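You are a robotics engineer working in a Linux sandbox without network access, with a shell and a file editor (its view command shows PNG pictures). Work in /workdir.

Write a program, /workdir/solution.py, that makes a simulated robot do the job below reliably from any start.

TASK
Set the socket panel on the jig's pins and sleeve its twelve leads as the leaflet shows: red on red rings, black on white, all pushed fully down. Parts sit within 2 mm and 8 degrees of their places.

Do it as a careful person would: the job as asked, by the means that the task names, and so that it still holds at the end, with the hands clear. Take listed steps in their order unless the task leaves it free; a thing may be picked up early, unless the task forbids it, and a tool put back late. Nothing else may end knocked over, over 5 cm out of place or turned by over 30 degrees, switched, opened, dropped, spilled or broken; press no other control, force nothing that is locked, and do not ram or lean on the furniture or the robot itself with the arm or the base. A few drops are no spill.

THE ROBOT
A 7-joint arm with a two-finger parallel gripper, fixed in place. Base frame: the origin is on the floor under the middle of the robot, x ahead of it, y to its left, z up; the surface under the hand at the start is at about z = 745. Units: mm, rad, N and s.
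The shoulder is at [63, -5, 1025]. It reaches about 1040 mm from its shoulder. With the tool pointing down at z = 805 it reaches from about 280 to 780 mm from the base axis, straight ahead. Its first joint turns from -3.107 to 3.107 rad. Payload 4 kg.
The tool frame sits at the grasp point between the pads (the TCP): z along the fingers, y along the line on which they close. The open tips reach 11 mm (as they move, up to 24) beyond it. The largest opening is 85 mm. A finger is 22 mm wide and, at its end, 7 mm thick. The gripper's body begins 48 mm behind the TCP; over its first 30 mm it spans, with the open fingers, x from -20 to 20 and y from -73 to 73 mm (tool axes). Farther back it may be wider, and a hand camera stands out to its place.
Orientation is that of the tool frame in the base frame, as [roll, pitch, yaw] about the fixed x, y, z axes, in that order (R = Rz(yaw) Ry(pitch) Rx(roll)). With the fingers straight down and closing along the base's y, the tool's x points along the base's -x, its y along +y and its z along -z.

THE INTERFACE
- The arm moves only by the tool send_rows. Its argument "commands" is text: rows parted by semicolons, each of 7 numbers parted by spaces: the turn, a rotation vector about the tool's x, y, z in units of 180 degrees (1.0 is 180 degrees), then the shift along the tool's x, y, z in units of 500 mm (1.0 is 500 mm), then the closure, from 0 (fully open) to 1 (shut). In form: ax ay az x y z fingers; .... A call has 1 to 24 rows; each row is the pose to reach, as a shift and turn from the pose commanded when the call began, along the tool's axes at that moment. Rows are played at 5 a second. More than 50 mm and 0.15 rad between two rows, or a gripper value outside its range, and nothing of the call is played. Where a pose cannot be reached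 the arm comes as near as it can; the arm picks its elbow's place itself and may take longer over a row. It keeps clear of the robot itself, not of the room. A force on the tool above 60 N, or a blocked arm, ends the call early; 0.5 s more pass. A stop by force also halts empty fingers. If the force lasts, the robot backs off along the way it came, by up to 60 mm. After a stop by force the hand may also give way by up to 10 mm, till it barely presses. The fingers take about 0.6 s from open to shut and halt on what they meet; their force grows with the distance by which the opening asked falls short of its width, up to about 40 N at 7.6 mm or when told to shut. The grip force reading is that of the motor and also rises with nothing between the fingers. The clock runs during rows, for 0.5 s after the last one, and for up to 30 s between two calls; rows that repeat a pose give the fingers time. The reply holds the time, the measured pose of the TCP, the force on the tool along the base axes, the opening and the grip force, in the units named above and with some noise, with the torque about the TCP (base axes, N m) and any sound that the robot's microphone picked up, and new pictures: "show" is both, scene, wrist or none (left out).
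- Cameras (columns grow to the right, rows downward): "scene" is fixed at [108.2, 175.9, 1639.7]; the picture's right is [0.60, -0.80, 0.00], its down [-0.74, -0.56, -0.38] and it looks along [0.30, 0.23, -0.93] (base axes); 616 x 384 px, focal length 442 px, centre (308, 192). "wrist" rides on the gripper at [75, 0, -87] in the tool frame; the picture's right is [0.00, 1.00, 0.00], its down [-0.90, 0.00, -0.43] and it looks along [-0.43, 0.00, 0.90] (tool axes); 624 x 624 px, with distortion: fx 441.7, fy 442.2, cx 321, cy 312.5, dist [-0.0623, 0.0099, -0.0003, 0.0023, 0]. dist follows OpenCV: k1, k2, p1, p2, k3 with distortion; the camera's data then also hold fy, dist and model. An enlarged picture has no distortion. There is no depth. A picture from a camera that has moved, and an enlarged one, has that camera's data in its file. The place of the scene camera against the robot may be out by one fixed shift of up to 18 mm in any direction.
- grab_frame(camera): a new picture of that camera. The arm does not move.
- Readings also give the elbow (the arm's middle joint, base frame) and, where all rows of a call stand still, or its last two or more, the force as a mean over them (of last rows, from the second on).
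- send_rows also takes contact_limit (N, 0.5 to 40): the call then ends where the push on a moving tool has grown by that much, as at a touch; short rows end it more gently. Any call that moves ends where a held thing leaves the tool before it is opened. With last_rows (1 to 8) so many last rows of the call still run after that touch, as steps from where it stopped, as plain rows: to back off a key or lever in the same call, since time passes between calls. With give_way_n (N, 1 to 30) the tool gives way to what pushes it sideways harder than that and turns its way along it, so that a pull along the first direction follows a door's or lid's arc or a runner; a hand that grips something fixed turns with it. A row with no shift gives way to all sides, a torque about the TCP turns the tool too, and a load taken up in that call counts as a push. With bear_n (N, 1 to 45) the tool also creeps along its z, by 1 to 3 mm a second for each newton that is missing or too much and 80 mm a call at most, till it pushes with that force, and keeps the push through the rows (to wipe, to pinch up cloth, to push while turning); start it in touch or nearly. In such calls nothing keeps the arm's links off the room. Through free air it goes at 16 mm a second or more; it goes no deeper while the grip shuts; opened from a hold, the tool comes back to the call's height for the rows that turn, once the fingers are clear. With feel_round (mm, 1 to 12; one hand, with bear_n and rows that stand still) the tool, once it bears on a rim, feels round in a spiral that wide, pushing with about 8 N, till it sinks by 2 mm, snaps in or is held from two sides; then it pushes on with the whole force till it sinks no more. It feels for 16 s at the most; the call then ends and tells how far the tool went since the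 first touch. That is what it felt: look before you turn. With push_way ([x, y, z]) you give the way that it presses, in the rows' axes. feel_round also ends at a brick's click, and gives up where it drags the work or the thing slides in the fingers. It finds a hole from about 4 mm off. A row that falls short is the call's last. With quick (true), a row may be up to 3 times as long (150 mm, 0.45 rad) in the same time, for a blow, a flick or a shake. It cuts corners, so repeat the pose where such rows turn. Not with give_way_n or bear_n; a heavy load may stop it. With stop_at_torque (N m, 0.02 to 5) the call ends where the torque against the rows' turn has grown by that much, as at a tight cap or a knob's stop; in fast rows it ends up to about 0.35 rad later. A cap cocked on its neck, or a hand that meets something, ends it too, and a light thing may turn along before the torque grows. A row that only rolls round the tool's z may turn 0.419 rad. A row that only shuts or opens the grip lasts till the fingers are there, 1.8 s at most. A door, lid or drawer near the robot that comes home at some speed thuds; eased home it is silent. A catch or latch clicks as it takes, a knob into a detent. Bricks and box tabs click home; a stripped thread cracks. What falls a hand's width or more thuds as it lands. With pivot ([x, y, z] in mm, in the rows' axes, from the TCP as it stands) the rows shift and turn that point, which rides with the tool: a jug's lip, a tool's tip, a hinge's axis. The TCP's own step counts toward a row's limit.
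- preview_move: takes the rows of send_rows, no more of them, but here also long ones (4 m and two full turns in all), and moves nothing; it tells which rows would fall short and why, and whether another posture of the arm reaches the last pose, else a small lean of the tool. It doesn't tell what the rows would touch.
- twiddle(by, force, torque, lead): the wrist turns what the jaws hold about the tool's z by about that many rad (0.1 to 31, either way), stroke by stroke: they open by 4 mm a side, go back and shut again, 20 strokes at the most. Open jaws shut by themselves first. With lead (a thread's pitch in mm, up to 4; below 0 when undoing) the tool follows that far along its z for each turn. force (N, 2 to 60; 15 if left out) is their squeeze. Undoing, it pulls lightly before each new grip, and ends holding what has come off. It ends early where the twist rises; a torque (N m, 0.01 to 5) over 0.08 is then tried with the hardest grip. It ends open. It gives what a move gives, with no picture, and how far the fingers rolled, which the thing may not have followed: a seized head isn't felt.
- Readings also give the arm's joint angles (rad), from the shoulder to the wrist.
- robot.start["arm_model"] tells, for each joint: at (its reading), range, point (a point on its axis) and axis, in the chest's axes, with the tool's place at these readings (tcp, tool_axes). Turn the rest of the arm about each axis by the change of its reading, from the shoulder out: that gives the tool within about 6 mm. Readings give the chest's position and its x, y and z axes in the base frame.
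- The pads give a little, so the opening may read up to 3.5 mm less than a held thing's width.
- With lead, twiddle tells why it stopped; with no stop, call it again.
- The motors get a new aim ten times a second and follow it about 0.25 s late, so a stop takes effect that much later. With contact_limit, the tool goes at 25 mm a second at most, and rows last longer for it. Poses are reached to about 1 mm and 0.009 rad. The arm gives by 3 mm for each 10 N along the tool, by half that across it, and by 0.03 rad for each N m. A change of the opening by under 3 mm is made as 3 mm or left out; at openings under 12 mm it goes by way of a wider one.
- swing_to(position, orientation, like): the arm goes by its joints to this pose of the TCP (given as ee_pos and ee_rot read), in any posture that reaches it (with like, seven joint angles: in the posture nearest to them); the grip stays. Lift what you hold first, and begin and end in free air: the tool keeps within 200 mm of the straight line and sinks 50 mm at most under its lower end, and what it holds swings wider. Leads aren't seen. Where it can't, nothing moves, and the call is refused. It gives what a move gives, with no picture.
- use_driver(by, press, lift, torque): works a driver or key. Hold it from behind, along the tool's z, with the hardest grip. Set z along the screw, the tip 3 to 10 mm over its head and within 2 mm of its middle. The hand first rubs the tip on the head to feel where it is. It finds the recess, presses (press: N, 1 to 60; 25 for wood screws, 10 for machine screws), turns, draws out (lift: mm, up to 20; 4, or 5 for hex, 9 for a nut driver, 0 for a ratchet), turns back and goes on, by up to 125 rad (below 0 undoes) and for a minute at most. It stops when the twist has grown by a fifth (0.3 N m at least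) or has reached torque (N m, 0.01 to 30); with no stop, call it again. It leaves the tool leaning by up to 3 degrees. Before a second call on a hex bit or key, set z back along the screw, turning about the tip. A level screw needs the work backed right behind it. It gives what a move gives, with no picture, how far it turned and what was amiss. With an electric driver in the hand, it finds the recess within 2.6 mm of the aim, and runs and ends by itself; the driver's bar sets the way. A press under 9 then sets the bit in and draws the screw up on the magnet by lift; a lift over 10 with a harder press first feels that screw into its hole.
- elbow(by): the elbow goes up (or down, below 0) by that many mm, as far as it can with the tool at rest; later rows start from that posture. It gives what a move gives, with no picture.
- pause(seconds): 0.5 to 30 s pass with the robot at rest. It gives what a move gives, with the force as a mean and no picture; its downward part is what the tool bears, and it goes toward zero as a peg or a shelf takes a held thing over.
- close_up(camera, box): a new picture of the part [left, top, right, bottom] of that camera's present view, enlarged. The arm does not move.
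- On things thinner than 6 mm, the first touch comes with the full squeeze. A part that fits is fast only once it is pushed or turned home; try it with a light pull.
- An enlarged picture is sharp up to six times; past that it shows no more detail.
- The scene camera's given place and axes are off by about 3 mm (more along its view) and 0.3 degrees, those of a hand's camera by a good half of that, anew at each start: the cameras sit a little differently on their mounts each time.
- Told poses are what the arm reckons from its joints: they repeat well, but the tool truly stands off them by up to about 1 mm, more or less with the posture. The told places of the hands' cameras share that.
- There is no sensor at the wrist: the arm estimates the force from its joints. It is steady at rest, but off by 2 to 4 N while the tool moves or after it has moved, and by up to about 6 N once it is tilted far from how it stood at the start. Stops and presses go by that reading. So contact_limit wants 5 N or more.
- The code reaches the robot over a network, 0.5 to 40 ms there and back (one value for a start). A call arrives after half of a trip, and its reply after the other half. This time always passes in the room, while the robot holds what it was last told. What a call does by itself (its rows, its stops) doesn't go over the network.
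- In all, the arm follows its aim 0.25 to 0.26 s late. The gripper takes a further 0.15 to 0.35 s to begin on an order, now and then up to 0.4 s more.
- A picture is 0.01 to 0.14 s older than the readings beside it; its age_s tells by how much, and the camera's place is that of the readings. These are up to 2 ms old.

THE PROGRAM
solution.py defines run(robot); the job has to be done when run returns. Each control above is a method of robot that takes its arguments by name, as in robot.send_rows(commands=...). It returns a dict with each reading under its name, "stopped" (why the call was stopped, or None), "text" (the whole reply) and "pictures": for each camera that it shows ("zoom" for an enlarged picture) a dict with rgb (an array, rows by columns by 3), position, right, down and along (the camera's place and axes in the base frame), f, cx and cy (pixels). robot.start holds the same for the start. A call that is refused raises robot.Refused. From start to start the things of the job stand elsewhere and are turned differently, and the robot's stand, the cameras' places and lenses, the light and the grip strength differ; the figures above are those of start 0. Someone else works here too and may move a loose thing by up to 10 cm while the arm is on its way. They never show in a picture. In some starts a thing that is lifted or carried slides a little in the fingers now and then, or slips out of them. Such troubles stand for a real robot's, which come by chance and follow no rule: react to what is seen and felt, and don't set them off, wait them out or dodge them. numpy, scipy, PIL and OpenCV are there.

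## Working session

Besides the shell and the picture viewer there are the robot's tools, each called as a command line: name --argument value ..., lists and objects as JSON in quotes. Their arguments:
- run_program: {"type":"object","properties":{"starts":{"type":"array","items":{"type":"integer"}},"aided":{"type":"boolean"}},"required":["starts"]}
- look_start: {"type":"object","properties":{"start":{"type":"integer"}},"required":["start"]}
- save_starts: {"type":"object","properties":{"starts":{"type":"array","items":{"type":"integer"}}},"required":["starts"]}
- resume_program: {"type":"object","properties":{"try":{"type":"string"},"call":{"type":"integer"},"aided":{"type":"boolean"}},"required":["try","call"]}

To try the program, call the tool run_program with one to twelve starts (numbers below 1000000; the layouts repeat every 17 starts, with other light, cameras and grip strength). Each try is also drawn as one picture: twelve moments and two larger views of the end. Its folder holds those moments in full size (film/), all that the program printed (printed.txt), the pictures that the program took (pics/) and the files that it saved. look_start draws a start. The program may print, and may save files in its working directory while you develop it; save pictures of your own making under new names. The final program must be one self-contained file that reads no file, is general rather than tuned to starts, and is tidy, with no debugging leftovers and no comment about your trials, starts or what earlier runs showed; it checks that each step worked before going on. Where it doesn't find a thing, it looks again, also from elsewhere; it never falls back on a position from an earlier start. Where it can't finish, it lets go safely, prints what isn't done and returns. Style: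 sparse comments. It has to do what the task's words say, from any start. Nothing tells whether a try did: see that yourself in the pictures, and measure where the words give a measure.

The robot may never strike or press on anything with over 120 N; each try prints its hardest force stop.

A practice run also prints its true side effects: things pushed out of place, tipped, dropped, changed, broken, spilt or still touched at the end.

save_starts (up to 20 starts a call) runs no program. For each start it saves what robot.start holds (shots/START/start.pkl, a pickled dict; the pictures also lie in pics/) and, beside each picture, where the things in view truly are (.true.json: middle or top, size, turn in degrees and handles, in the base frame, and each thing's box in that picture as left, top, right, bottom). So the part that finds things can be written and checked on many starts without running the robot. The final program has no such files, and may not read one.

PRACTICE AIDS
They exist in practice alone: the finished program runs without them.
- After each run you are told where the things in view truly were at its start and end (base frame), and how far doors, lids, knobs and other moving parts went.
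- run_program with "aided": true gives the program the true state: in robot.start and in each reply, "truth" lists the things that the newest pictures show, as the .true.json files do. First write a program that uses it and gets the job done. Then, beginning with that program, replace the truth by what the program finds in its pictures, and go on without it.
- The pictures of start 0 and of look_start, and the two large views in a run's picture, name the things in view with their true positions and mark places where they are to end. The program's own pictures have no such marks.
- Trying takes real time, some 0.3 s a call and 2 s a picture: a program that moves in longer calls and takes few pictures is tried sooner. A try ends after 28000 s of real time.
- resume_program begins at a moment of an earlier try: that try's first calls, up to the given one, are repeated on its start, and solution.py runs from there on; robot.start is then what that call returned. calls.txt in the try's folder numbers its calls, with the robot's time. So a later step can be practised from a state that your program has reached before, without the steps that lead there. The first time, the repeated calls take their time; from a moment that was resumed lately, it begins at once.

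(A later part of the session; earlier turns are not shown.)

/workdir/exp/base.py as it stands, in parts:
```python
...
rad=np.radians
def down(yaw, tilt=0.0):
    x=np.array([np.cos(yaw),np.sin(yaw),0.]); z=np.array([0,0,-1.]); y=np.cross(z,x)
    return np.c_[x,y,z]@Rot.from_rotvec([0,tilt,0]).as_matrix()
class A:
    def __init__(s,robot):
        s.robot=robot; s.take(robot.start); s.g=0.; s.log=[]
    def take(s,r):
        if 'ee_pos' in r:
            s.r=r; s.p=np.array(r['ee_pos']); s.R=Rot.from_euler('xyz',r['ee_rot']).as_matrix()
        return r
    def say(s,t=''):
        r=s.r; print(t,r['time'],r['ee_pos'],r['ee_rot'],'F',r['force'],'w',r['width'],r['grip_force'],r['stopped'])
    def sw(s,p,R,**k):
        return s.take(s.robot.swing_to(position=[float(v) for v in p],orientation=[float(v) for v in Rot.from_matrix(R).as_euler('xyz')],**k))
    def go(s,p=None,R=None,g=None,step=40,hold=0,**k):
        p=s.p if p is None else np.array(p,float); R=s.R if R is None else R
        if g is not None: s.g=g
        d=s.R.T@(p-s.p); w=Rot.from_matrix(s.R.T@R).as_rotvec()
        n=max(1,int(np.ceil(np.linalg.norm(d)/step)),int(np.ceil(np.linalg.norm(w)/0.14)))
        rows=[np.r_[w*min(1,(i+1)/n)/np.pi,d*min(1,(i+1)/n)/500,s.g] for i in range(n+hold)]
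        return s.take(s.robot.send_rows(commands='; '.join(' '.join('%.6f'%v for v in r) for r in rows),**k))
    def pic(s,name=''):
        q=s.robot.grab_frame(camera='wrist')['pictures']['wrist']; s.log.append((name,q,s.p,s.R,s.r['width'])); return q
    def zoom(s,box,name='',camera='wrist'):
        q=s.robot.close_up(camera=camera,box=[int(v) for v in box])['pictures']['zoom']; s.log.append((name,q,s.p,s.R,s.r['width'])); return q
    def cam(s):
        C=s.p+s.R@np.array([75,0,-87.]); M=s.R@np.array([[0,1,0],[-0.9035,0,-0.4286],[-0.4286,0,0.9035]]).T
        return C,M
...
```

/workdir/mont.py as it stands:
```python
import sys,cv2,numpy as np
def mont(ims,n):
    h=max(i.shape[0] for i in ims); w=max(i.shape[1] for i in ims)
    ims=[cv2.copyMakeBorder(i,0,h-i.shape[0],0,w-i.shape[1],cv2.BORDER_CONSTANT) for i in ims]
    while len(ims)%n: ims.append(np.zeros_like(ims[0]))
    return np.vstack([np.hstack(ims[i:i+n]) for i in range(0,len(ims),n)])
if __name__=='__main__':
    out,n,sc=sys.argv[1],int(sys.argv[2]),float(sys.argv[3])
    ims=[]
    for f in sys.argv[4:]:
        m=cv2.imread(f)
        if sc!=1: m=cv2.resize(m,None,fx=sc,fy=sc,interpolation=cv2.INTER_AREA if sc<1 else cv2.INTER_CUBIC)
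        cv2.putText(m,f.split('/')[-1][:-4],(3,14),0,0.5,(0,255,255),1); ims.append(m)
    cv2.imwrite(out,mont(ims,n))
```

View /workdir/v/a.png

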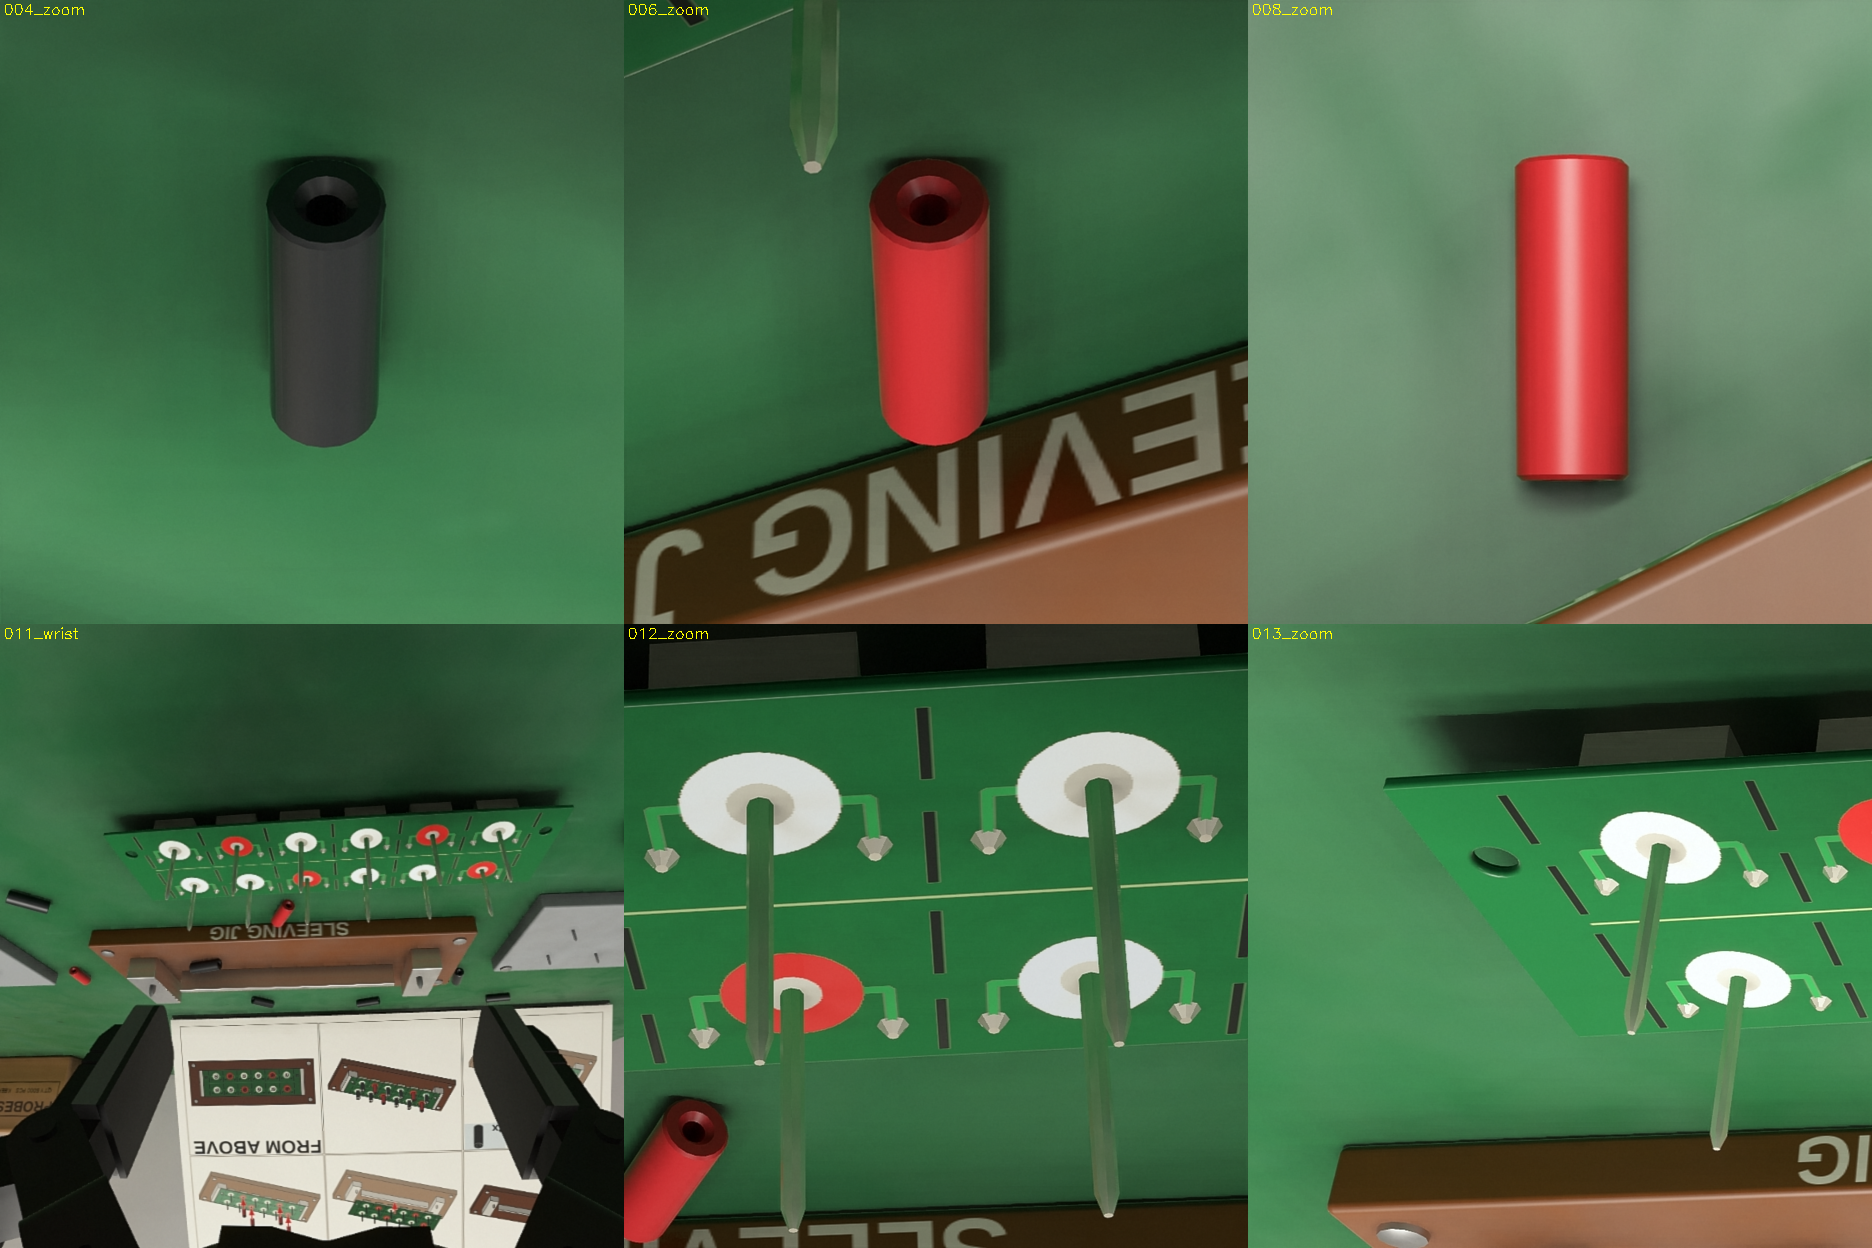

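View /workdir/v/b.png

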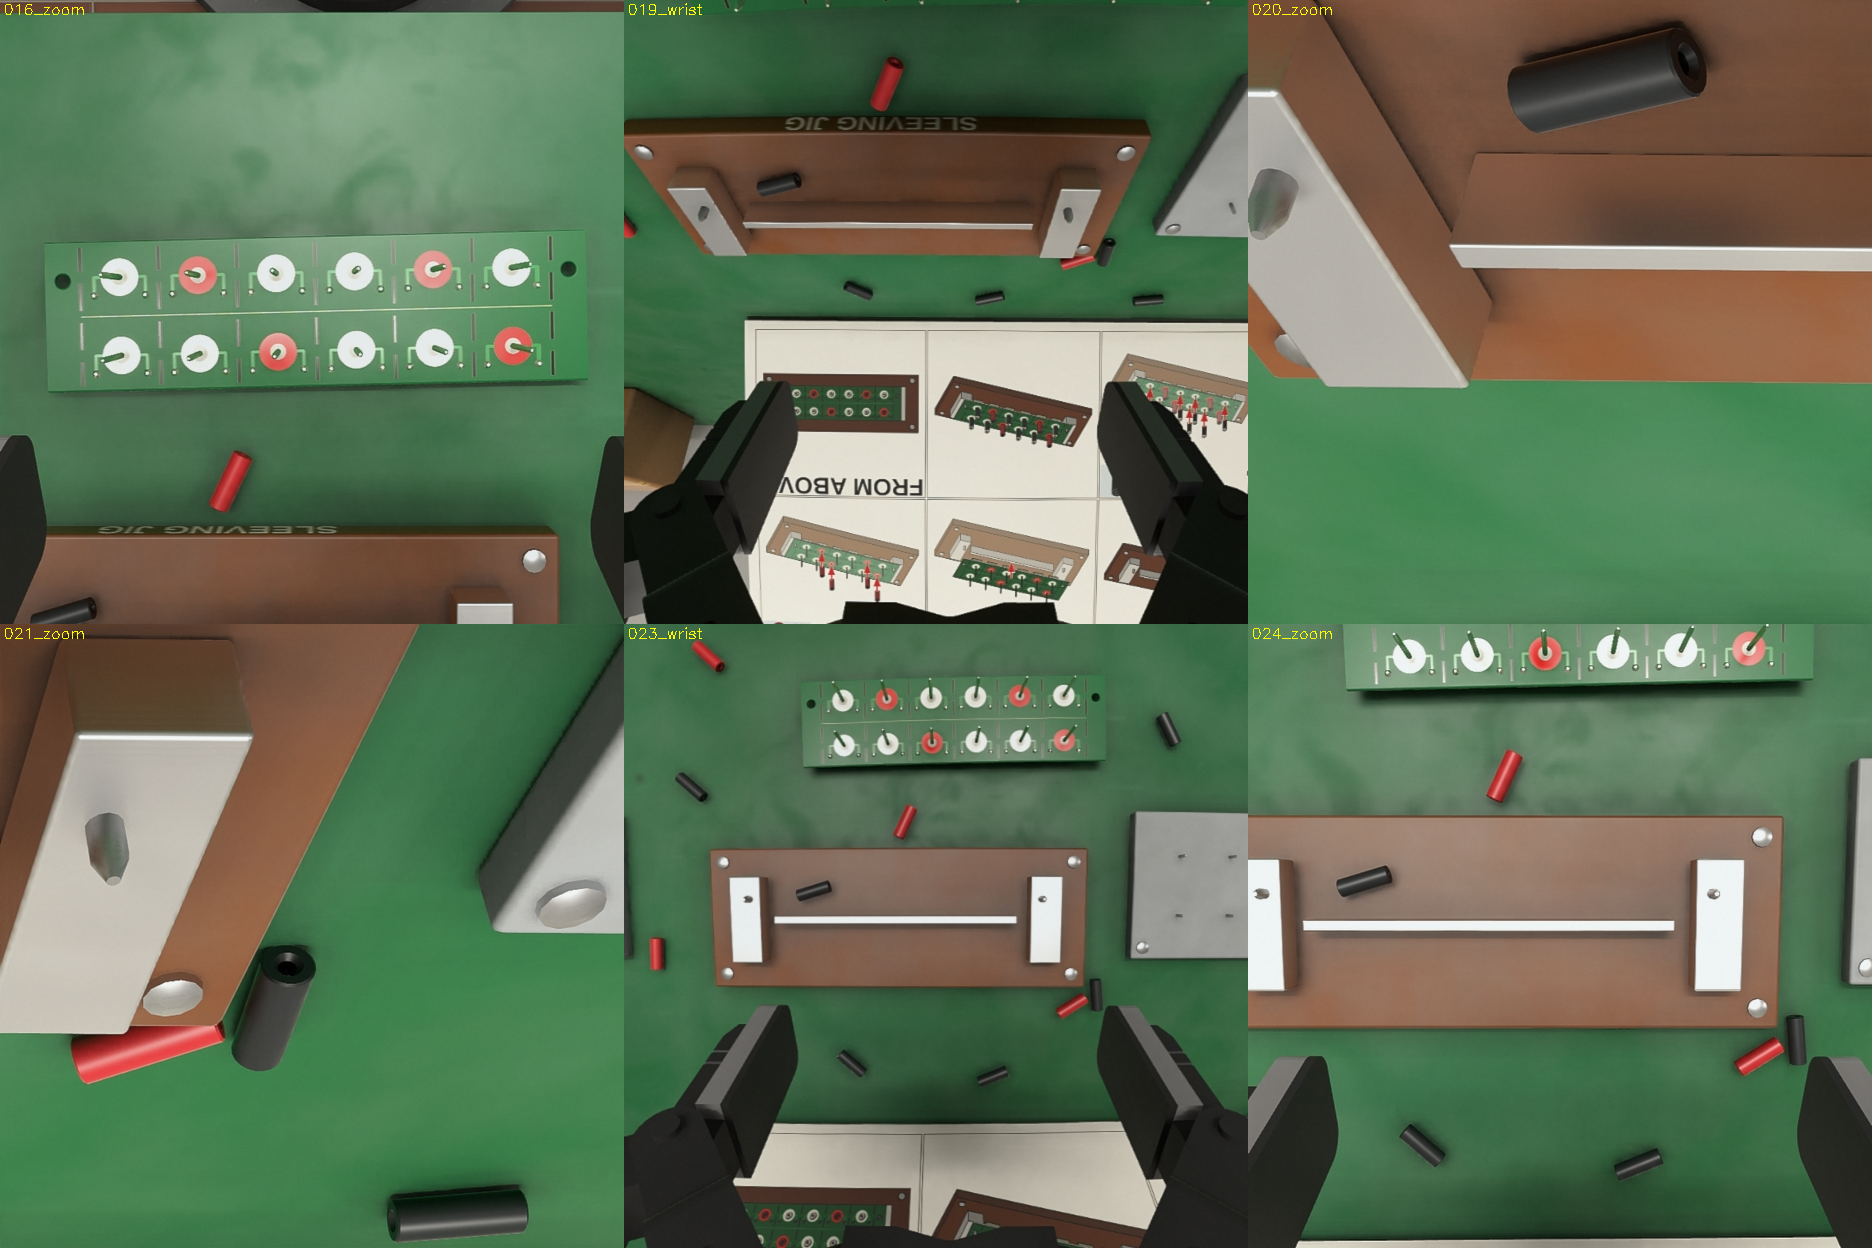

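View /workdir/v/c.png

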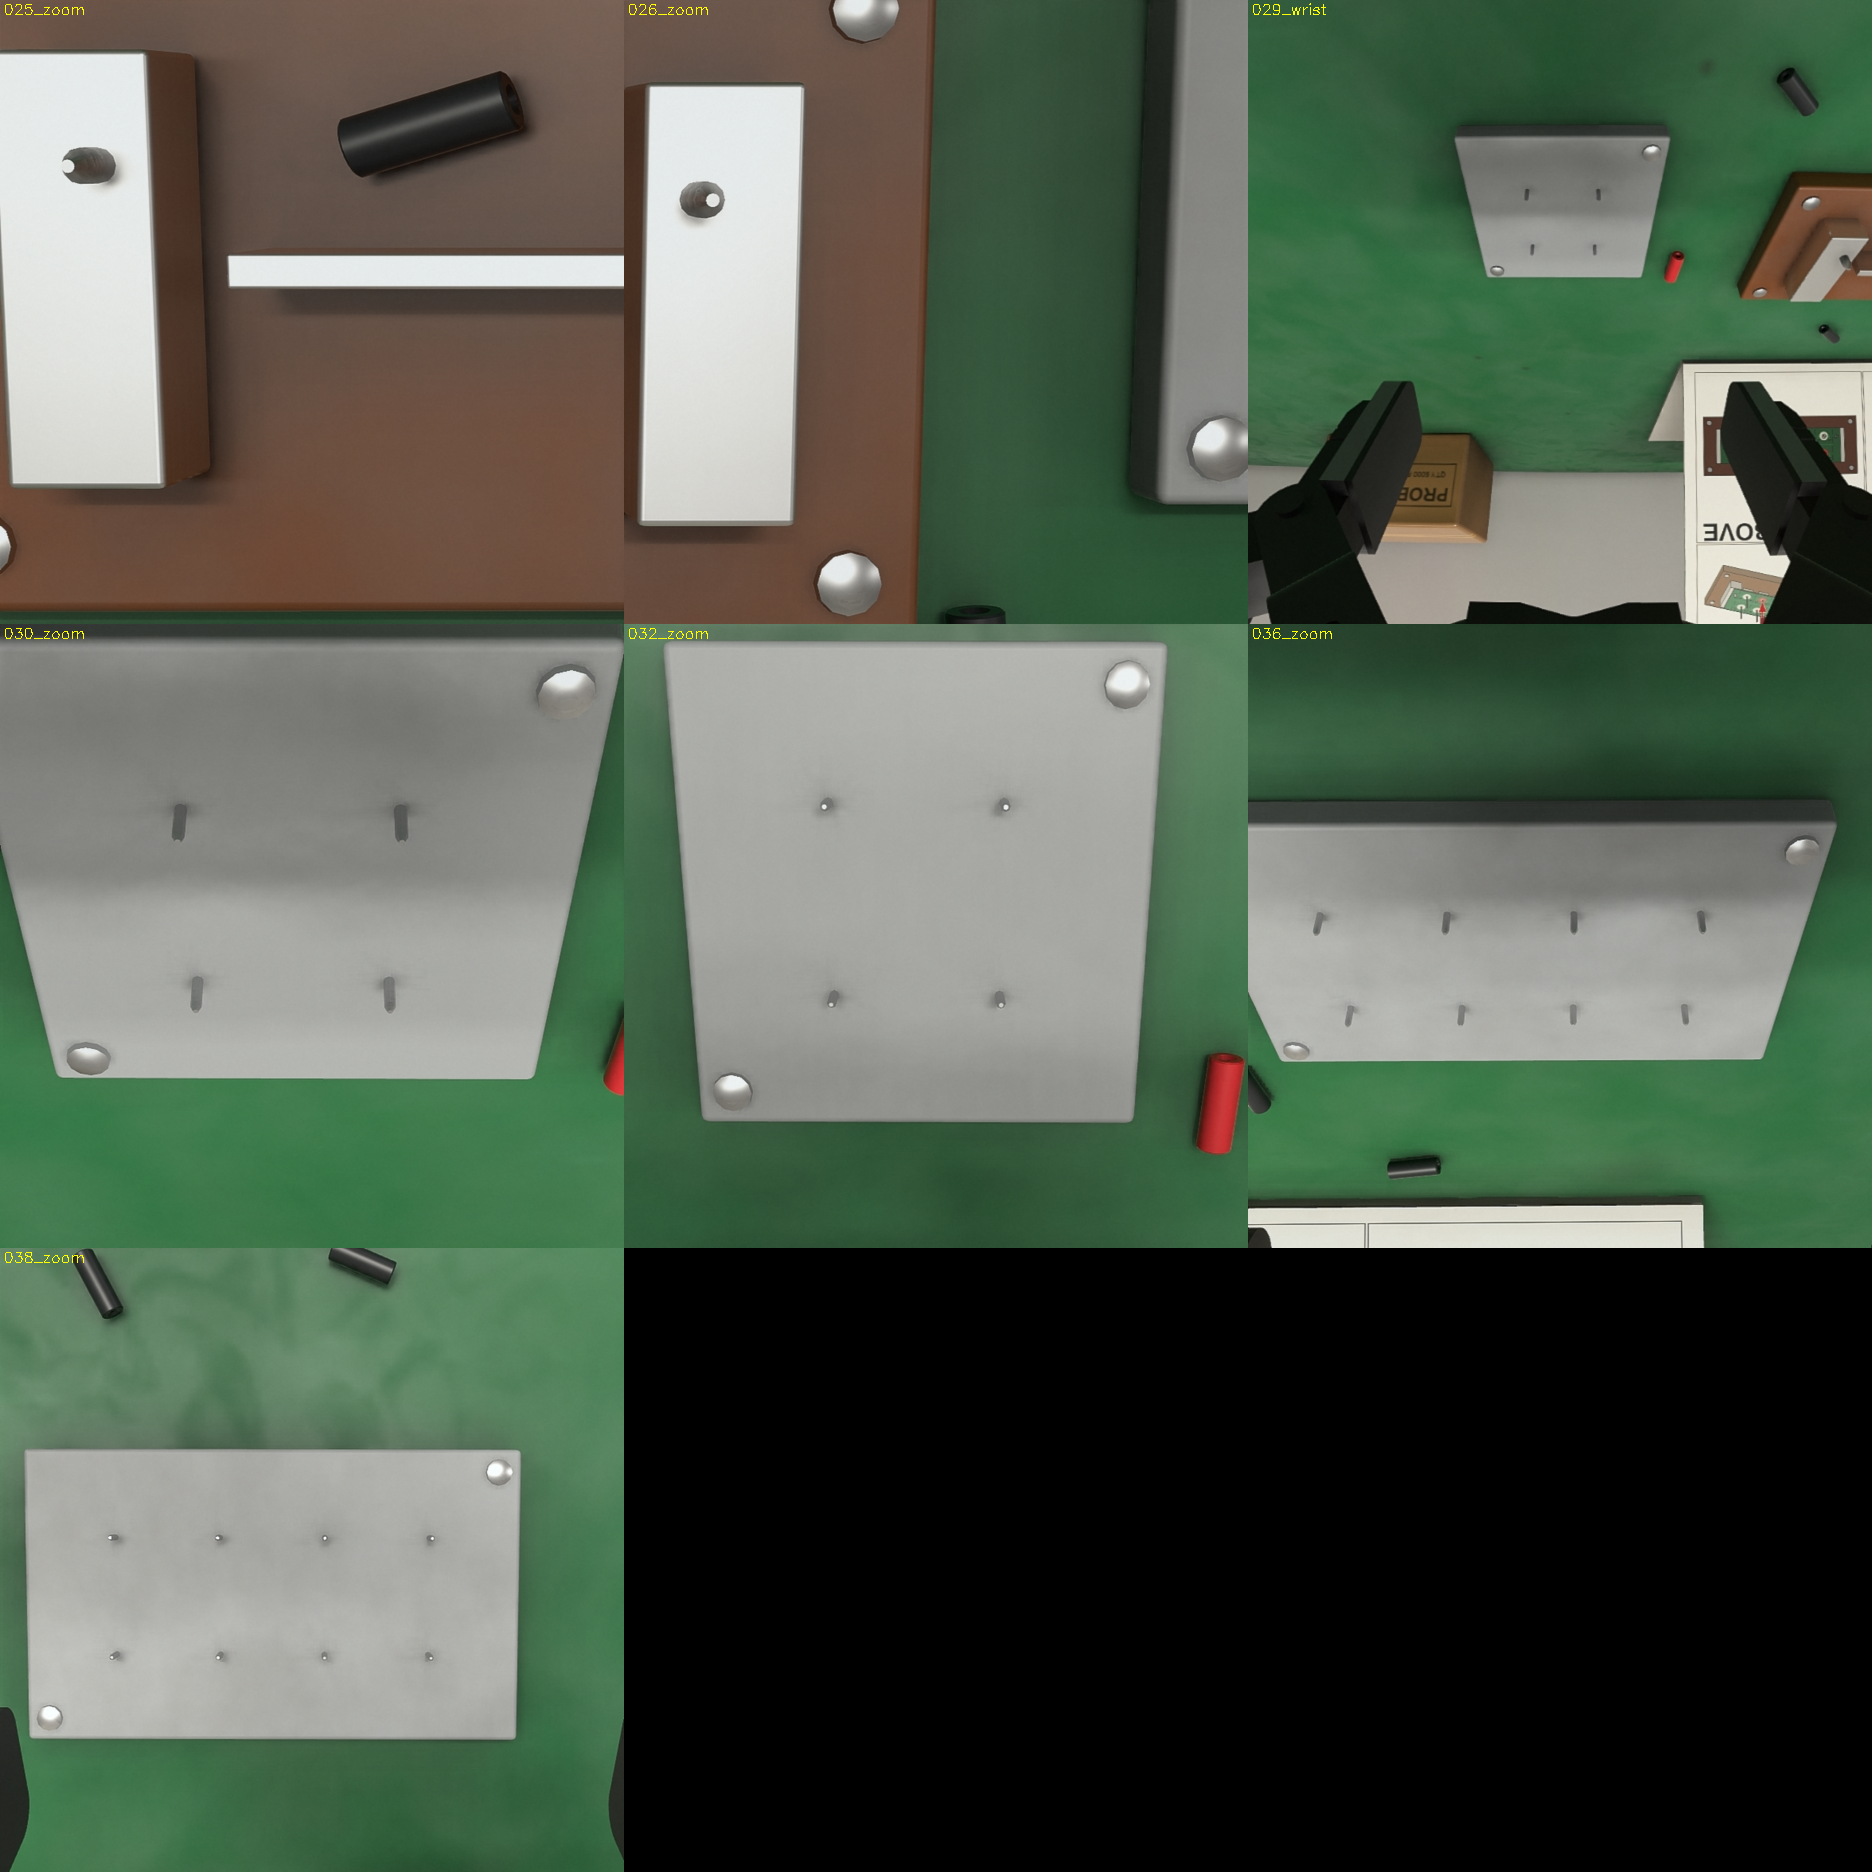

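```bash
cd /workdir; cat > geo.py <<'EOF'
import numpy as np, cv2, json
def load(path):
    d=json.load(open(path+'.json')); d={k:(np.array(v) if isinstance(v,list) else v) for k,v in d.items()}
    d['rgb']=cv2.imread(path+'.png')[:,:,::-1].copy(); return d
def ray(q,u):
    u=np.array(u,float).reshape(-1,2)
    K=np.array([[q['f'],0,q['cx']],[0,q.get('fy',q['f']),q['cy']],[0,0,1]])
    n=cv2.undistortPoints(u.reshape(-1,1,2),K,np.array(q.get('dist',np.zeros(5)))).reshape(-1,2)
    d=n[:,:1]*q['right']+n[:,1:]*q['down']+q['along']
    return d/np.linalg.norm(d,axis=1,keepdims=True)
def tri(obs):
    A=np.zeros((3,3));b=np.zeros(3)
    for q,u in obs:
        d=ray(q,u)[0];M=np.eye(3)-np.outer(d,d);A+=M;b+=M@q['position']
    X=np.linalg.solve(A,b)
    return X,[round(float(np.linalg.norm(np.cross(X-q['position'],ray(q,u)[0]))),2) for q,u in obs]
def onz(q,u,z):
    d=ray(q,u); return q['position']+d*((z-q['position'][2])/d[:,2:])
EOF
python3 -c "
from geo import *
np.set_printoptions(precision=2,suppress=True)
L=lambda n:load('runs/004_start0/pics/'+n)
z12,z13,z16,z20,z21,z24,z25,z26,w23,w19,z30,z32,z36,z38=[L(n) for n in '012_zoom 013_zoom 016_zoom 020_zoom 021_zoom 024_zoom 025_zoom 026_zoom 023_wrist 019_wrist 030_zoom 032_zoom 036_zoom 038_zoom'.split()]
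print('ring',tri([(z12,(136,179)),(z16,(275,273))]))
print('ring',tri([(z12,(474,160)),(z16,(354,271))]))
print('ring',tri([(z12,(168,369)),(z16,(278,352))]))
print('tip',tri([(z12,(135.5,438)),(z16,(273,271))]))
print('tip',tri([(z12,(495,420)),(z16,(357,269))]))
print('tip',tri([(z12,(169,606)),(z16,(275,356))]))
print('hole',tri([(z13,(247,237)),(z16,(62.5,281))]))
print('solder',tri([(z12,(38,237)),(z16,(251,290))]))
for n,pts in dict(rings=[(119,277),(197,275),(275,273),(354,271),(433,269),(511,267),(121,355),(200,353),(278,352),(356,349),(434,347),(512,346)],holes=[(62.5,281),(568.5,269)],corners=[(44,243),(585,230),(587,379),(49,391)]).items():
    P=onz(z16,pts,756.0); a=np.radians(-44); M=np.array([[np.cos(a),np.sin(a)],[-np.sin(a),np.cos(a)]]); print(n,((P[:,:2]-[390,318])@M.T).tolist().__repr__()[:0],np.round((P[:,:2]-[390,318])@M.T,1).tolist())
print('pin1 tip',tri([(z20,(12,233)),(z25,(68,166))]))
print('pin2 tip',tri([(z21,(114,256)),(z26,(89,200))]))
print('blk corner',tri([(z21,(78,113)),(z26,(25,87))]),tri([(z21,(251,114)),(z26,(179,87))]))
print('blk corner far',tri([(z21,(128,408)),(z26,(169,522))]))
print('blk foot',tri([(z21,(70,14)),(z26,(0,84))]))
print('blk1',tri([(z20,(28,93)),(z25,(146,54))]),tri([(z20,(220,384)),(z25,(163,485))]))
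print('rib',tri([(z20,(203,245)),(z25,(228,256))]),tri([(z20,(214,267)),(z25,(229,287))]))
print('screw',tri([(z21,(173,371)),(z26,(225,583))]))
print('base corner',tri([(w19,(526,134)),(w23,(462,226))]))
print('base corners',onz(w23,[(87,226),(462,226),(459,362),(94,361)],757))
print('peg tip',tri([(z30,(178,216)),(z32,(200,183))]),'foot',tri([(z30,(180,184)),(z32,(203,181))]))
print('peg tips',onz(z32,[(200,183),(382,183),(208,381),(377,381)],762))
print('plate',onz(z32,[(41,20),(543,20),(509,497),(79,496)],755), onz(z32,[(503,60),(109,468)],756))
print('peg tips',onz(z38,[(111,290),(218,290),(325,290),(432,290),(113,409),(219,409),(325,409),(431,410)],762))
print('plate2',onz(z38,[(25,202),(521,203),(516,491),(30,490)],755),onz(z38,[(499,224),(50,470)],756))
"
```

```text
ring (array([390.35, 299.93, 756.46]), [0.16, 0.16])
ring (array([371.4 , 318.07, 756.51]), [0.2, 0.2])
ring (array([408.4 , 319.06, 756.4 ]), [0.31, 0.31])
tip (array([390.34, 300.26, 780.02]), [0.44, 0.44])
tip (array([371.71, 318.16, 780.06]), [0.05, 0.05])
tip (array([408.14, 318.88, 780.22]), [0.4, 0.4])
hole (array([442.18, 251.41, 756.4 ]), [0.49, 0.49])
solder (array([400.07, 298.17, 757.3 ]), [0.35, 0.35])
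rings  [[64.6, -12.5], [38.6, -12.6], [12.7, -12.8], [-13.7, -12.9], [-40.0, -13.0], [-66.0, -13.2], [64.5, 13.5], [38.2, 13.4], [12.2, 13.6], [-13.8, 13.1], [-39.8, 13.0], [-65.9, 13.2]]
holes  [[83.4, -11.5], [-85.1, -12.1]]
corners  [[89.3, -24.3], [-90.9, -25.0], [-90.7, 24.7], [88.8, 25.1]]
pin1 tip (array([548.53, 308.92, 777.08]), [0.19, 0.19])
pin2 tip (array([428.9 , 428.7 , 777.86]), [0.33, 0.33])
blk corner (array([424.09, 415.88, 770.01]), [0.28, 0.28]) (array([411.81, 428.12, 770.  ]), [0.39, 0.39])
blk corner far (array([446.43, 462.95, 770.23]), [0.48, 0.48])
blk foot (array([423.34, 415.36, 756.85]), [0.72, 0.72])
blk1 (array([535.6 , 304.11, 769.39]), [0.33, 0.33]) (array([570.44, 339.  , 769.23]), [0.12, 0.12])
rib (array([545.7 , 326.38, 769.58]), [0.16, 0.16]) (array([548.19, 328.85, 769.78]), [0.23, 0.23])
screw (array([445.84, 476.96, 757.12]), [0.33, 0.33])
base corner (array([386.31, 429.49, 753.14]), [0.54, 0.54])
base corners [[547.67 267.89 757.  ]
 [387.95 428.59 757.  ]
 [446.07 487.57 757.  ]
 [606.08 326.79 757.  ]]
peg tip (array([636.97, 183.86, 762.06]), [0.17, 0.17]) foot (array([637.43, 184.07, 754.59]), [0.16, 0.16])
peg tips [[637.09 183.74 762.  ]
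 [614.31 206.45 762.  ]
 [662.54 209.44 762.  ]
 [639.92 231.98 762.  ]]
plate [[637.62 145.68 755.  ]
 [575.95 207.2  755.  ]
 [638.88 270.27 755.  ]
 [700.74 208.36 755.  ]] [[585.22 207.04 756.  ]
 [691.43 208.54 756.  ]]
peg tips [[348.17 472.54 762.  ]
 [325.61 495.02 762.  ]
 [303.03 517.53 762.  ]
 [280.43 540.05 762.  ]
 [373.35 497.89 762.  ]
 [350.81 520.37 762.  ]
 [328.25 542.87 762.  ]
 [305.88 565.61 762.  ]]
plate2 [[348.8  434.36 755.  ]
 [242.08 541.07 755.  ]
 [305.03 603.93 755.  ]
 [411.72 497.01 755.  ]] [[251.46 540.79 756.  ]
 [402.41 497.09 756.  ]]
```

```bash
cd /workdir
cat > exp/e2.py <<'EOF'
def run(robot):
    a=A(robot)
    Y=rad(315)
    S=np.array([540,130,745.])
    a.sw([540,130,900],down(rad(225)))
    for g in (0.83,0.92,1.0):
        a.go([540,130,785],down(rad(225)),g=g,hold=3); a.say('g%.2f'%g)
        a.go([540,130,755],step=2,contact_limit=6); a.say('  touch')
        a.go(a.p+[0,0,5]); 
    a.go([540,130,800],g=0.85)
    for t in (-60,-45,-30,-15,15,30):
        R=down(rad(135),rad(t))
        a.go([540,130,830]); a.go([540,130,830],down(rad(180),rad(t))) if t==-60 else None
        a.go([540,130,830],R)
        a.go([540,130,782],R,hold=2); a.say('t%d'%t)
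        a.go([540,130,750],step=2,contact_limit=6); a.say('  touch')
        a.go(hold=2); a.say('  still')
    a.go([540,130,800],down(rad(135)))
    # small steps
    p0=a.p.copy()
    for d in ([.3,0,0],[.3,0,0],[.3,0,0],[-.5,0,0],[0,.2,0],[0,.2,0],[0,-1,0],[0,0,.3],[0,0,-.3],[0,0,0],[0,0,0]):
        p=a.p.copy(); a.go(a.p+d,hold=1); print(d,np.round(a.p-p,2),a.r['ee_rot'])
    print(robot.preview_move(commands='0 0.3 0 0.1 0 0 0; 0 0.3 0 0.1 0.9 -0.2 0'))
EOF
cat exp/base.py exp/e2.py > solution.py
```

```text
(no output)
```

run_program --starts '[0]'

```text
start 0: the program ran to its end; ended at 86 s after 55 calls; force stops 0; side effects: none; picture: runs/005_start0/film.png
truly, at the start (base frame, mm): twelve-up socket panel middle [390.0, 318.0, 763.0], turned -44.0 degrees; long black sleeve middle [447.0, 572.0, 749.0], turned 55.0 degrees; long black sleeve middle [442.0, 500.0, 748.0], turned 141.0 degrees; long black sleeve middle [586.0, 421.0, 749.0], turned -177.0 degrees; long black sleeve middle [530.0, 227.0, 749.0], turned -176.0 degrees; long black sleeve middle [297.0, 412.0, 749.0], turned 163.0 degrees; long black sleeve middle [235.0, 464.0, 749.0], turned 23.0 degrees; long black sleeve middle [527.0, 492.0, 749.0], turned 68.0 degrees; long black sleeve middle [519.0, 330.0, 761.0], turned -120.0 degrees; long red sleeve middle [458.0, 494.0, 748.0], turned 78.0 degrees; long red sleeve middle [624.0, 281.0, 748.0], turned -48.0 degrees; long red sleeve middle [465.0, 180.0, 749.0], turned -177.0 degrees; long red sleeve middle [452.0, 338.0, 749.0], turned 109.0 degrees; leaflet middle [602.0, 598.0, 878.0], turned -45.0 degrees
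truly, at the end (base frame, mm): twelve-up socket panel middle [390.0, 318.0, 763.0], turned -44.0 degrees; long black sleeve middle [530.0, 227.0, 749.0], turned -176.0 degrees; long black sleeve middle [297.0, 412.0, 749.0], turned 163.0 degrees; long black sleeve middle [235.0, 464.0, 749.0], turned 23.0 degrees; long black sleeve middle [519.0, 330.0, 761.0], turned -120.0 degrees; long red sleeve middle [458.0, 494.0, 748.0], turned 78.0 degrees; long red sleeve middle [465.0, 180.0, 749.0], turned -177.0 degrees; long red sleeve middle [452.0, 338.0, 749.0], turned 109.0 degrees; probe block middle [914.0, -69.0, 760.0], turned -39.0 degrees
0 None
  touch 52.5 [540.7, 130.7, 770.8] [-3.138, 0.525, 2.358] F [-0.9, 0.2, 0.9] w 12.8 0.0 stopped in row 8: the force on the tool changed by as much as was asked; the commanded pose now lies on the row's line, as far along as the tool got
  still 53.7 [539.7, 130.0, 771.0] [-3.14, 0.525, 2.358] F [-0.3, 0.3, 0.5] w 12.8 0.0 None
t-15 56.9 [538.9, 129.8, 781.6] [3.138, 0.26, 2.356] F [-1.7, -0.3, 0.6] w 12.8 0.1 None
  touch 59.2 [539.2, 130.4, 770.8] [3.14, 0.26, 2.356] F [-0.5, -0.2, 1.4] w 12.8 0.0 stopped in row 9: the force on the tool changed by as much as was asked; the commanded pose now lies on the row's line, as far along as the tool got
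  still 60.3 [539.5, 130.3, 770.8] [3.138, 0.262, 2.356] F [0.1, -0.2, 0.9] w 12.8 0.1 None
t15 63.9 [540.2, 129.0, 781.0] [3.14, -0.262, 2.362] F [1.3, -0.2, -0.5] w 12.8 0.1 None
  touch 66.1 [540.4, 129.3, 771.3] [3.14, -0.262, 2.362] F [1.4, -0.3, 0.4] w 12.8 0.0 stopped in row 8: the force on the tool changed by as much as was asked; the commanded pose now lies on the row's line, as far along as the tool got
  still 67.2 [540.4, 129.3, 771.3] [3.14, -0.262, 2.362] F [1.4, -0.4, 0.0] w 12.8 0.0 None
t30 70.6 [539.5, 129.3, 780.8] [3.14, -0.529, 2.356] F [2.2, -0.2, -1.8] w 12.8 0.1 None
  touch 72.6 [540.0, 129.7, 772.0] [3.141, -0.529, 2.356] F [2.0, -0.5, 0.1] w 12.8 0.4 stopped in row 8: the force on the tool changed by as much as was asked; the commanded pose now lies on the row's line, as far along as the tool got
  still 73.8 [540.1, 129.8, 772.1] [3.14, -0.527, 2.356] F [2.5, -0.5, -0.4] w 12.8 0.0 None
[0.3, 0, 0] [ 0.   0.1 -0.3] [-3.137, -0.005, 2.353]
[0.3, 0, 0] [ 1.1  0.7 -0.2] [-3.137, -0.005, 2.353]
[0.3, 0, 0] [0.  0.  0.1] [-3.137, -0.003, 2.353]
[-0.5, 0, 0] [0. 0. 0.] [-3.137, -0.003, 2.353]
[0, 0.2, 0] [0. 0. 0.] [-3.137, -0.003, 2.353]
[0, 0.2, 0] [0. 0. 0.] [-3.137, -0.003, 2.353]
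[0, -1, 0] [-0.5 -1.5 -0.2] [-3.137, -0.003, 2.353]
[0, 0, 0.3] [-0.1  0.2 -0.2] [-3.137, -0.005, 2.353]
[0, 0, -0.3] [0.  0.  0.1] [-3.137, -0.003, 2.353]
[0, 0, 0] [0. 0. 0.] [-3.137, -0.003, 2.353]
[0, 0, 0] [0. 0. 0.] [-3.137, -0.003, 2.353]
{'stopped': None, 'text': 'would fall short: row 2 (row 2: joint 4, 6 at its end (1 is at the shoulder); short by 307.0 mm and 0.0 rad; no clear posture reaches the last pose from here)', 'would fall short': 'row 2 (row 2: joint 4, 6 at its end (1 is at the shoulder); short by 307.0 mm and 0.0 rad; no clear posture reaches the last pose from here)', 'pictures': {}}
```

```bash
cd /workdir; cut -c1-110 runs/005_start0/printed.txt | head -30; ls runs/005_start0/pics | wc -l
```

```text
g0.83 15.5 [540.7, 130.5, 785.1] [3.14, 0.009, -2.358] F [1.7, -0.5, 0.7] w 14.0 0.1 None
  touch 18.4 [540.1, 130.0, 768.9] [3.14, 0.007, -2.358] F [0.6, -0.3, 0.6] w 14.0 0.0 stopped in row 12: the 
g0.92 20.4 [540.7, 129.7, 784.3] [-3.136, -0.002, -2.358] F [0.8, 0.0, -0.6] w 5.9 0.1 None
  touch 23.2 [539.9, 130.7, 768.7] [-3.136, -0.002, -2.358] F [1.3, -1.7, 0.9] w 5.9 0.1 stopped in row 11: th
g1.00 25.3 [540.5, 129.8, 785.0] [3.14, 0.0, -2.358] F [-0.1, 0.0, -0.6] w 0.0 30.6 None
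  touch 28.1 [539.2, 130.3, 768.5] [3.14, 0.0, -2.358] F [-0.6, -1.2, 0.9] w 0.0 31.3 stopped in row 11: the f
t-60 37.8 [539.8, 129.5, 782.1] [3.133, 1.051, 2.344] F [-2.5, 1.6, 1.1] w 12.8 0.0 None
  touch 39.4 [540.4, 130.0, 777.7] [3.136, 1.044, 2.351] F [-1.6, 1.8, 2.0] w 12.8 0.1 stopped in row 5: the f
  still 40.5 [540.3, 130.2, 777.5] [3.138, 1.044, 2.351] F [-1.0, 2.0, 2.3] w 12.8 0.0 None
t-45 43.7 [539.9, 129.3, 781.5] [3.142, 0.782, 2.349] F [-2.6, 0.9, 1.6] w 12.8 0.1 None
  touch 46.0 [539.9, 130.0, 769.4] [-3.14, 0.784, 2.351] F [-2.5, 1.0, 2.6] w 12.8 0.1 stopped in row 9: the f
  still 47.2 [540.0, 129.7, 769.4] [-3.142, 0.782, 2.349] F [-2.4, 0.6, 2.0] w 12.8 0.0 None
t-30 50.4 [540.3, 129.1, 781.7] [-3.138, 0.525, 2.358] F [0.5, 1.0, 0.5] w 12.8 0.0 None
  touch 52.5 [540.7, 130.7, 770.8] [-3.138, 0.525, 2.358] F [-0.9, 0.2, 0.9] w 12.8 0.0 stopped in row 8: the 
  still 53.7 [539.7, 130.0, 771.0] [-3.14, 0.525, 2.358] F [-0.3, 0.3, 0.5] w 12.8 0.0 None
t-15 56.9 [538.9, 129.8, 781.6] [3.138, 0.26, 2.356] F [-1.7, -0.3, 0.6] w 12.8 0.1 None
  touch 59.2 [539.2, 130.4, 770.8] [3.14, 0.26, 2.356] F [-0.5, -0.2, 1.4] w 12.8 0.0 stopped in row 9: the fo
  still 60.3 [539.5, 130.3, 770.8] [3.138, 0.262, 2.356] F [0.1, -0.2, 0.9] w 12.8 0.1 None
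t15 63.9 [540.2, 129.0, 781.0] [3.14, -0.262, 2.362] F [1.3, -0.2, -0.5] w 12.8 0.1 None
  touch 66.1 [540.4, 129.3, 771.3] [3.14, -0.262, 2.362] F [1.4, -0.3, 0.4] w 12.8 0.0 stopped in row 8: the f
  still 67.2 [540.4, 129.3, 771.3] [3.14, -0.262, 2.362] F [1.4, -0.4, 0.0] w 12.8 0.0 None
t30 70.6 [539.5, 129.3, 780.8] [3.14, -0.529, 2.356] F [2.2, -0.2, -1.8] w 12.8 0.1 None
  touch 72.6 [540.0, 129.7, 772.0] [3.141, -0.529, 2.356] F [2.0, -0.5, 0.1] w 12.8 0.4 stopped in row 8: the 
  still 73.8 [540.1, 129.8, 772.1] [3.14, -0.527, 2.356] F [2.5, -0.5, -0.4] w 12.8 0.0 None
[0.3, 0, 0] [ 0.   0.1 -0.3] [-3.137, -0.005, 2.353]
[0.3, 0, 0] [ 1.1  0.7 -0.2] [-3.137, -0.005, 2.353]
[0.3, 0, 0] [0.  0.  0.1] [-3.137, -0.003, 2.353]
[-0.5, 0, 0] [0. 0. 0.] [-3.137, -0.003, 2.353]
[0, 0.2, 0] [0. 0. 0.] [-3.137, -0.003, 2.353]
[0, 0.2, 0] [0. 0. 0.] [-3.137, -0.003, 2.353]
4
```

```bash
cd /workdir
python3 - <<'EOF'
s=open('exp/base.py').read()
s=s.replace("s.g=0.; s.log=[]","s.g=0.; s.log=[]; s.cp=s.p.copy(); s.cR=s.R.copy()")
s=s.replace("    def sw(s,p,R,**k):\n","    def sw(s,p,R,**k):\n        s.cp=np.array(p,float); s.cR=R\n")
a=s.index("    def go("); b=s.index("    def pic(")
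s=s[:a]+'''    def go(s,p=None,R=None,g=None,step=40,hold=0,**k):
        p=s.cp if p is None else np.array(p,float); R=s.cR if R is None else R
        if g is not None: s.g=g
        d=s.cR.T@(p-s.cp); w=Rot.from_matrix(s.cR.T@R).as_rotvec()
        n=max(1,int(np.ceil(np.linalg.norm(d)/step)),int(np.ceil(np.linalg.norm(w)/0.14)))
        rows=[np.r_[w*min(1,(i+1)/n)/np.pi,d*min(1,(i+1)/n)/500,s.g] for i in range(n+hold)]
        r=s.take(s.robot.send_rows(commands='; '.join(' '.join('%.6f'%v for v in r) for r in rows),**k))
        if r['stopped'] and np.linalg.norm(d)>0:
            t=(s.p-s.cp)@(p-s.cp)/(d@d); s.cp=s.cp+t*(p-s.cp); s.cR=s.cR@Rot.from_rotvec(w*t).as_matrix()
        else: s.cp=p; s.cR=R
        return r
    def err(s): return np.round(s.p-s.cp,2),np.round(np.degrees(Rot.from_matrix(s.R@s.cR.T).as_rotvec()),2)
'''+s[b:]
open('exp/base.py','w').write(s)
EOF
cat > exp/e3.py <<'EOF'
def run(robot):
    a=A(robot)
    P=np.array([470,400,830.])
    a.sw(P+[0,0,50],down(rad(225),rad(-20)))
    for R in (down(rad(225),rad(-35)),down(rad(135),rad(45))):
        a.go(P+[0,0,50],R)
        a.go(P,R); print('first',a.err())
        for i in range(3):
            a.go(hold=2); print(' hold',a.err())
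        for h,step in ((6,6),(6,6),(6,6),(6,1),(6,1),(6,1),(3,1),(3,1),(15,5),(15,5)):
            a.go(P+[0,0,h]); a.go(P,step=step); e=a.err(); a.go(P-[0,0,3],step=step); print(h,step,*e,'next',*a.err())
        for k in range(4):
            Q=P+np.random.RandomState(k).uniform(-20,20,3)*[1,1,0]; a.go(Q); c=Q.copy(); out=[]
            for i in range(6):
                e=a.p-Q; out.append(round(float(np.linalg.norm(e[:2])),2)); c=c-0.7*e; a.go(c)
            print('servo',out)
EOF
cat exp/base.py exp/e3.py > solution.py
```

```text
(no output)
```

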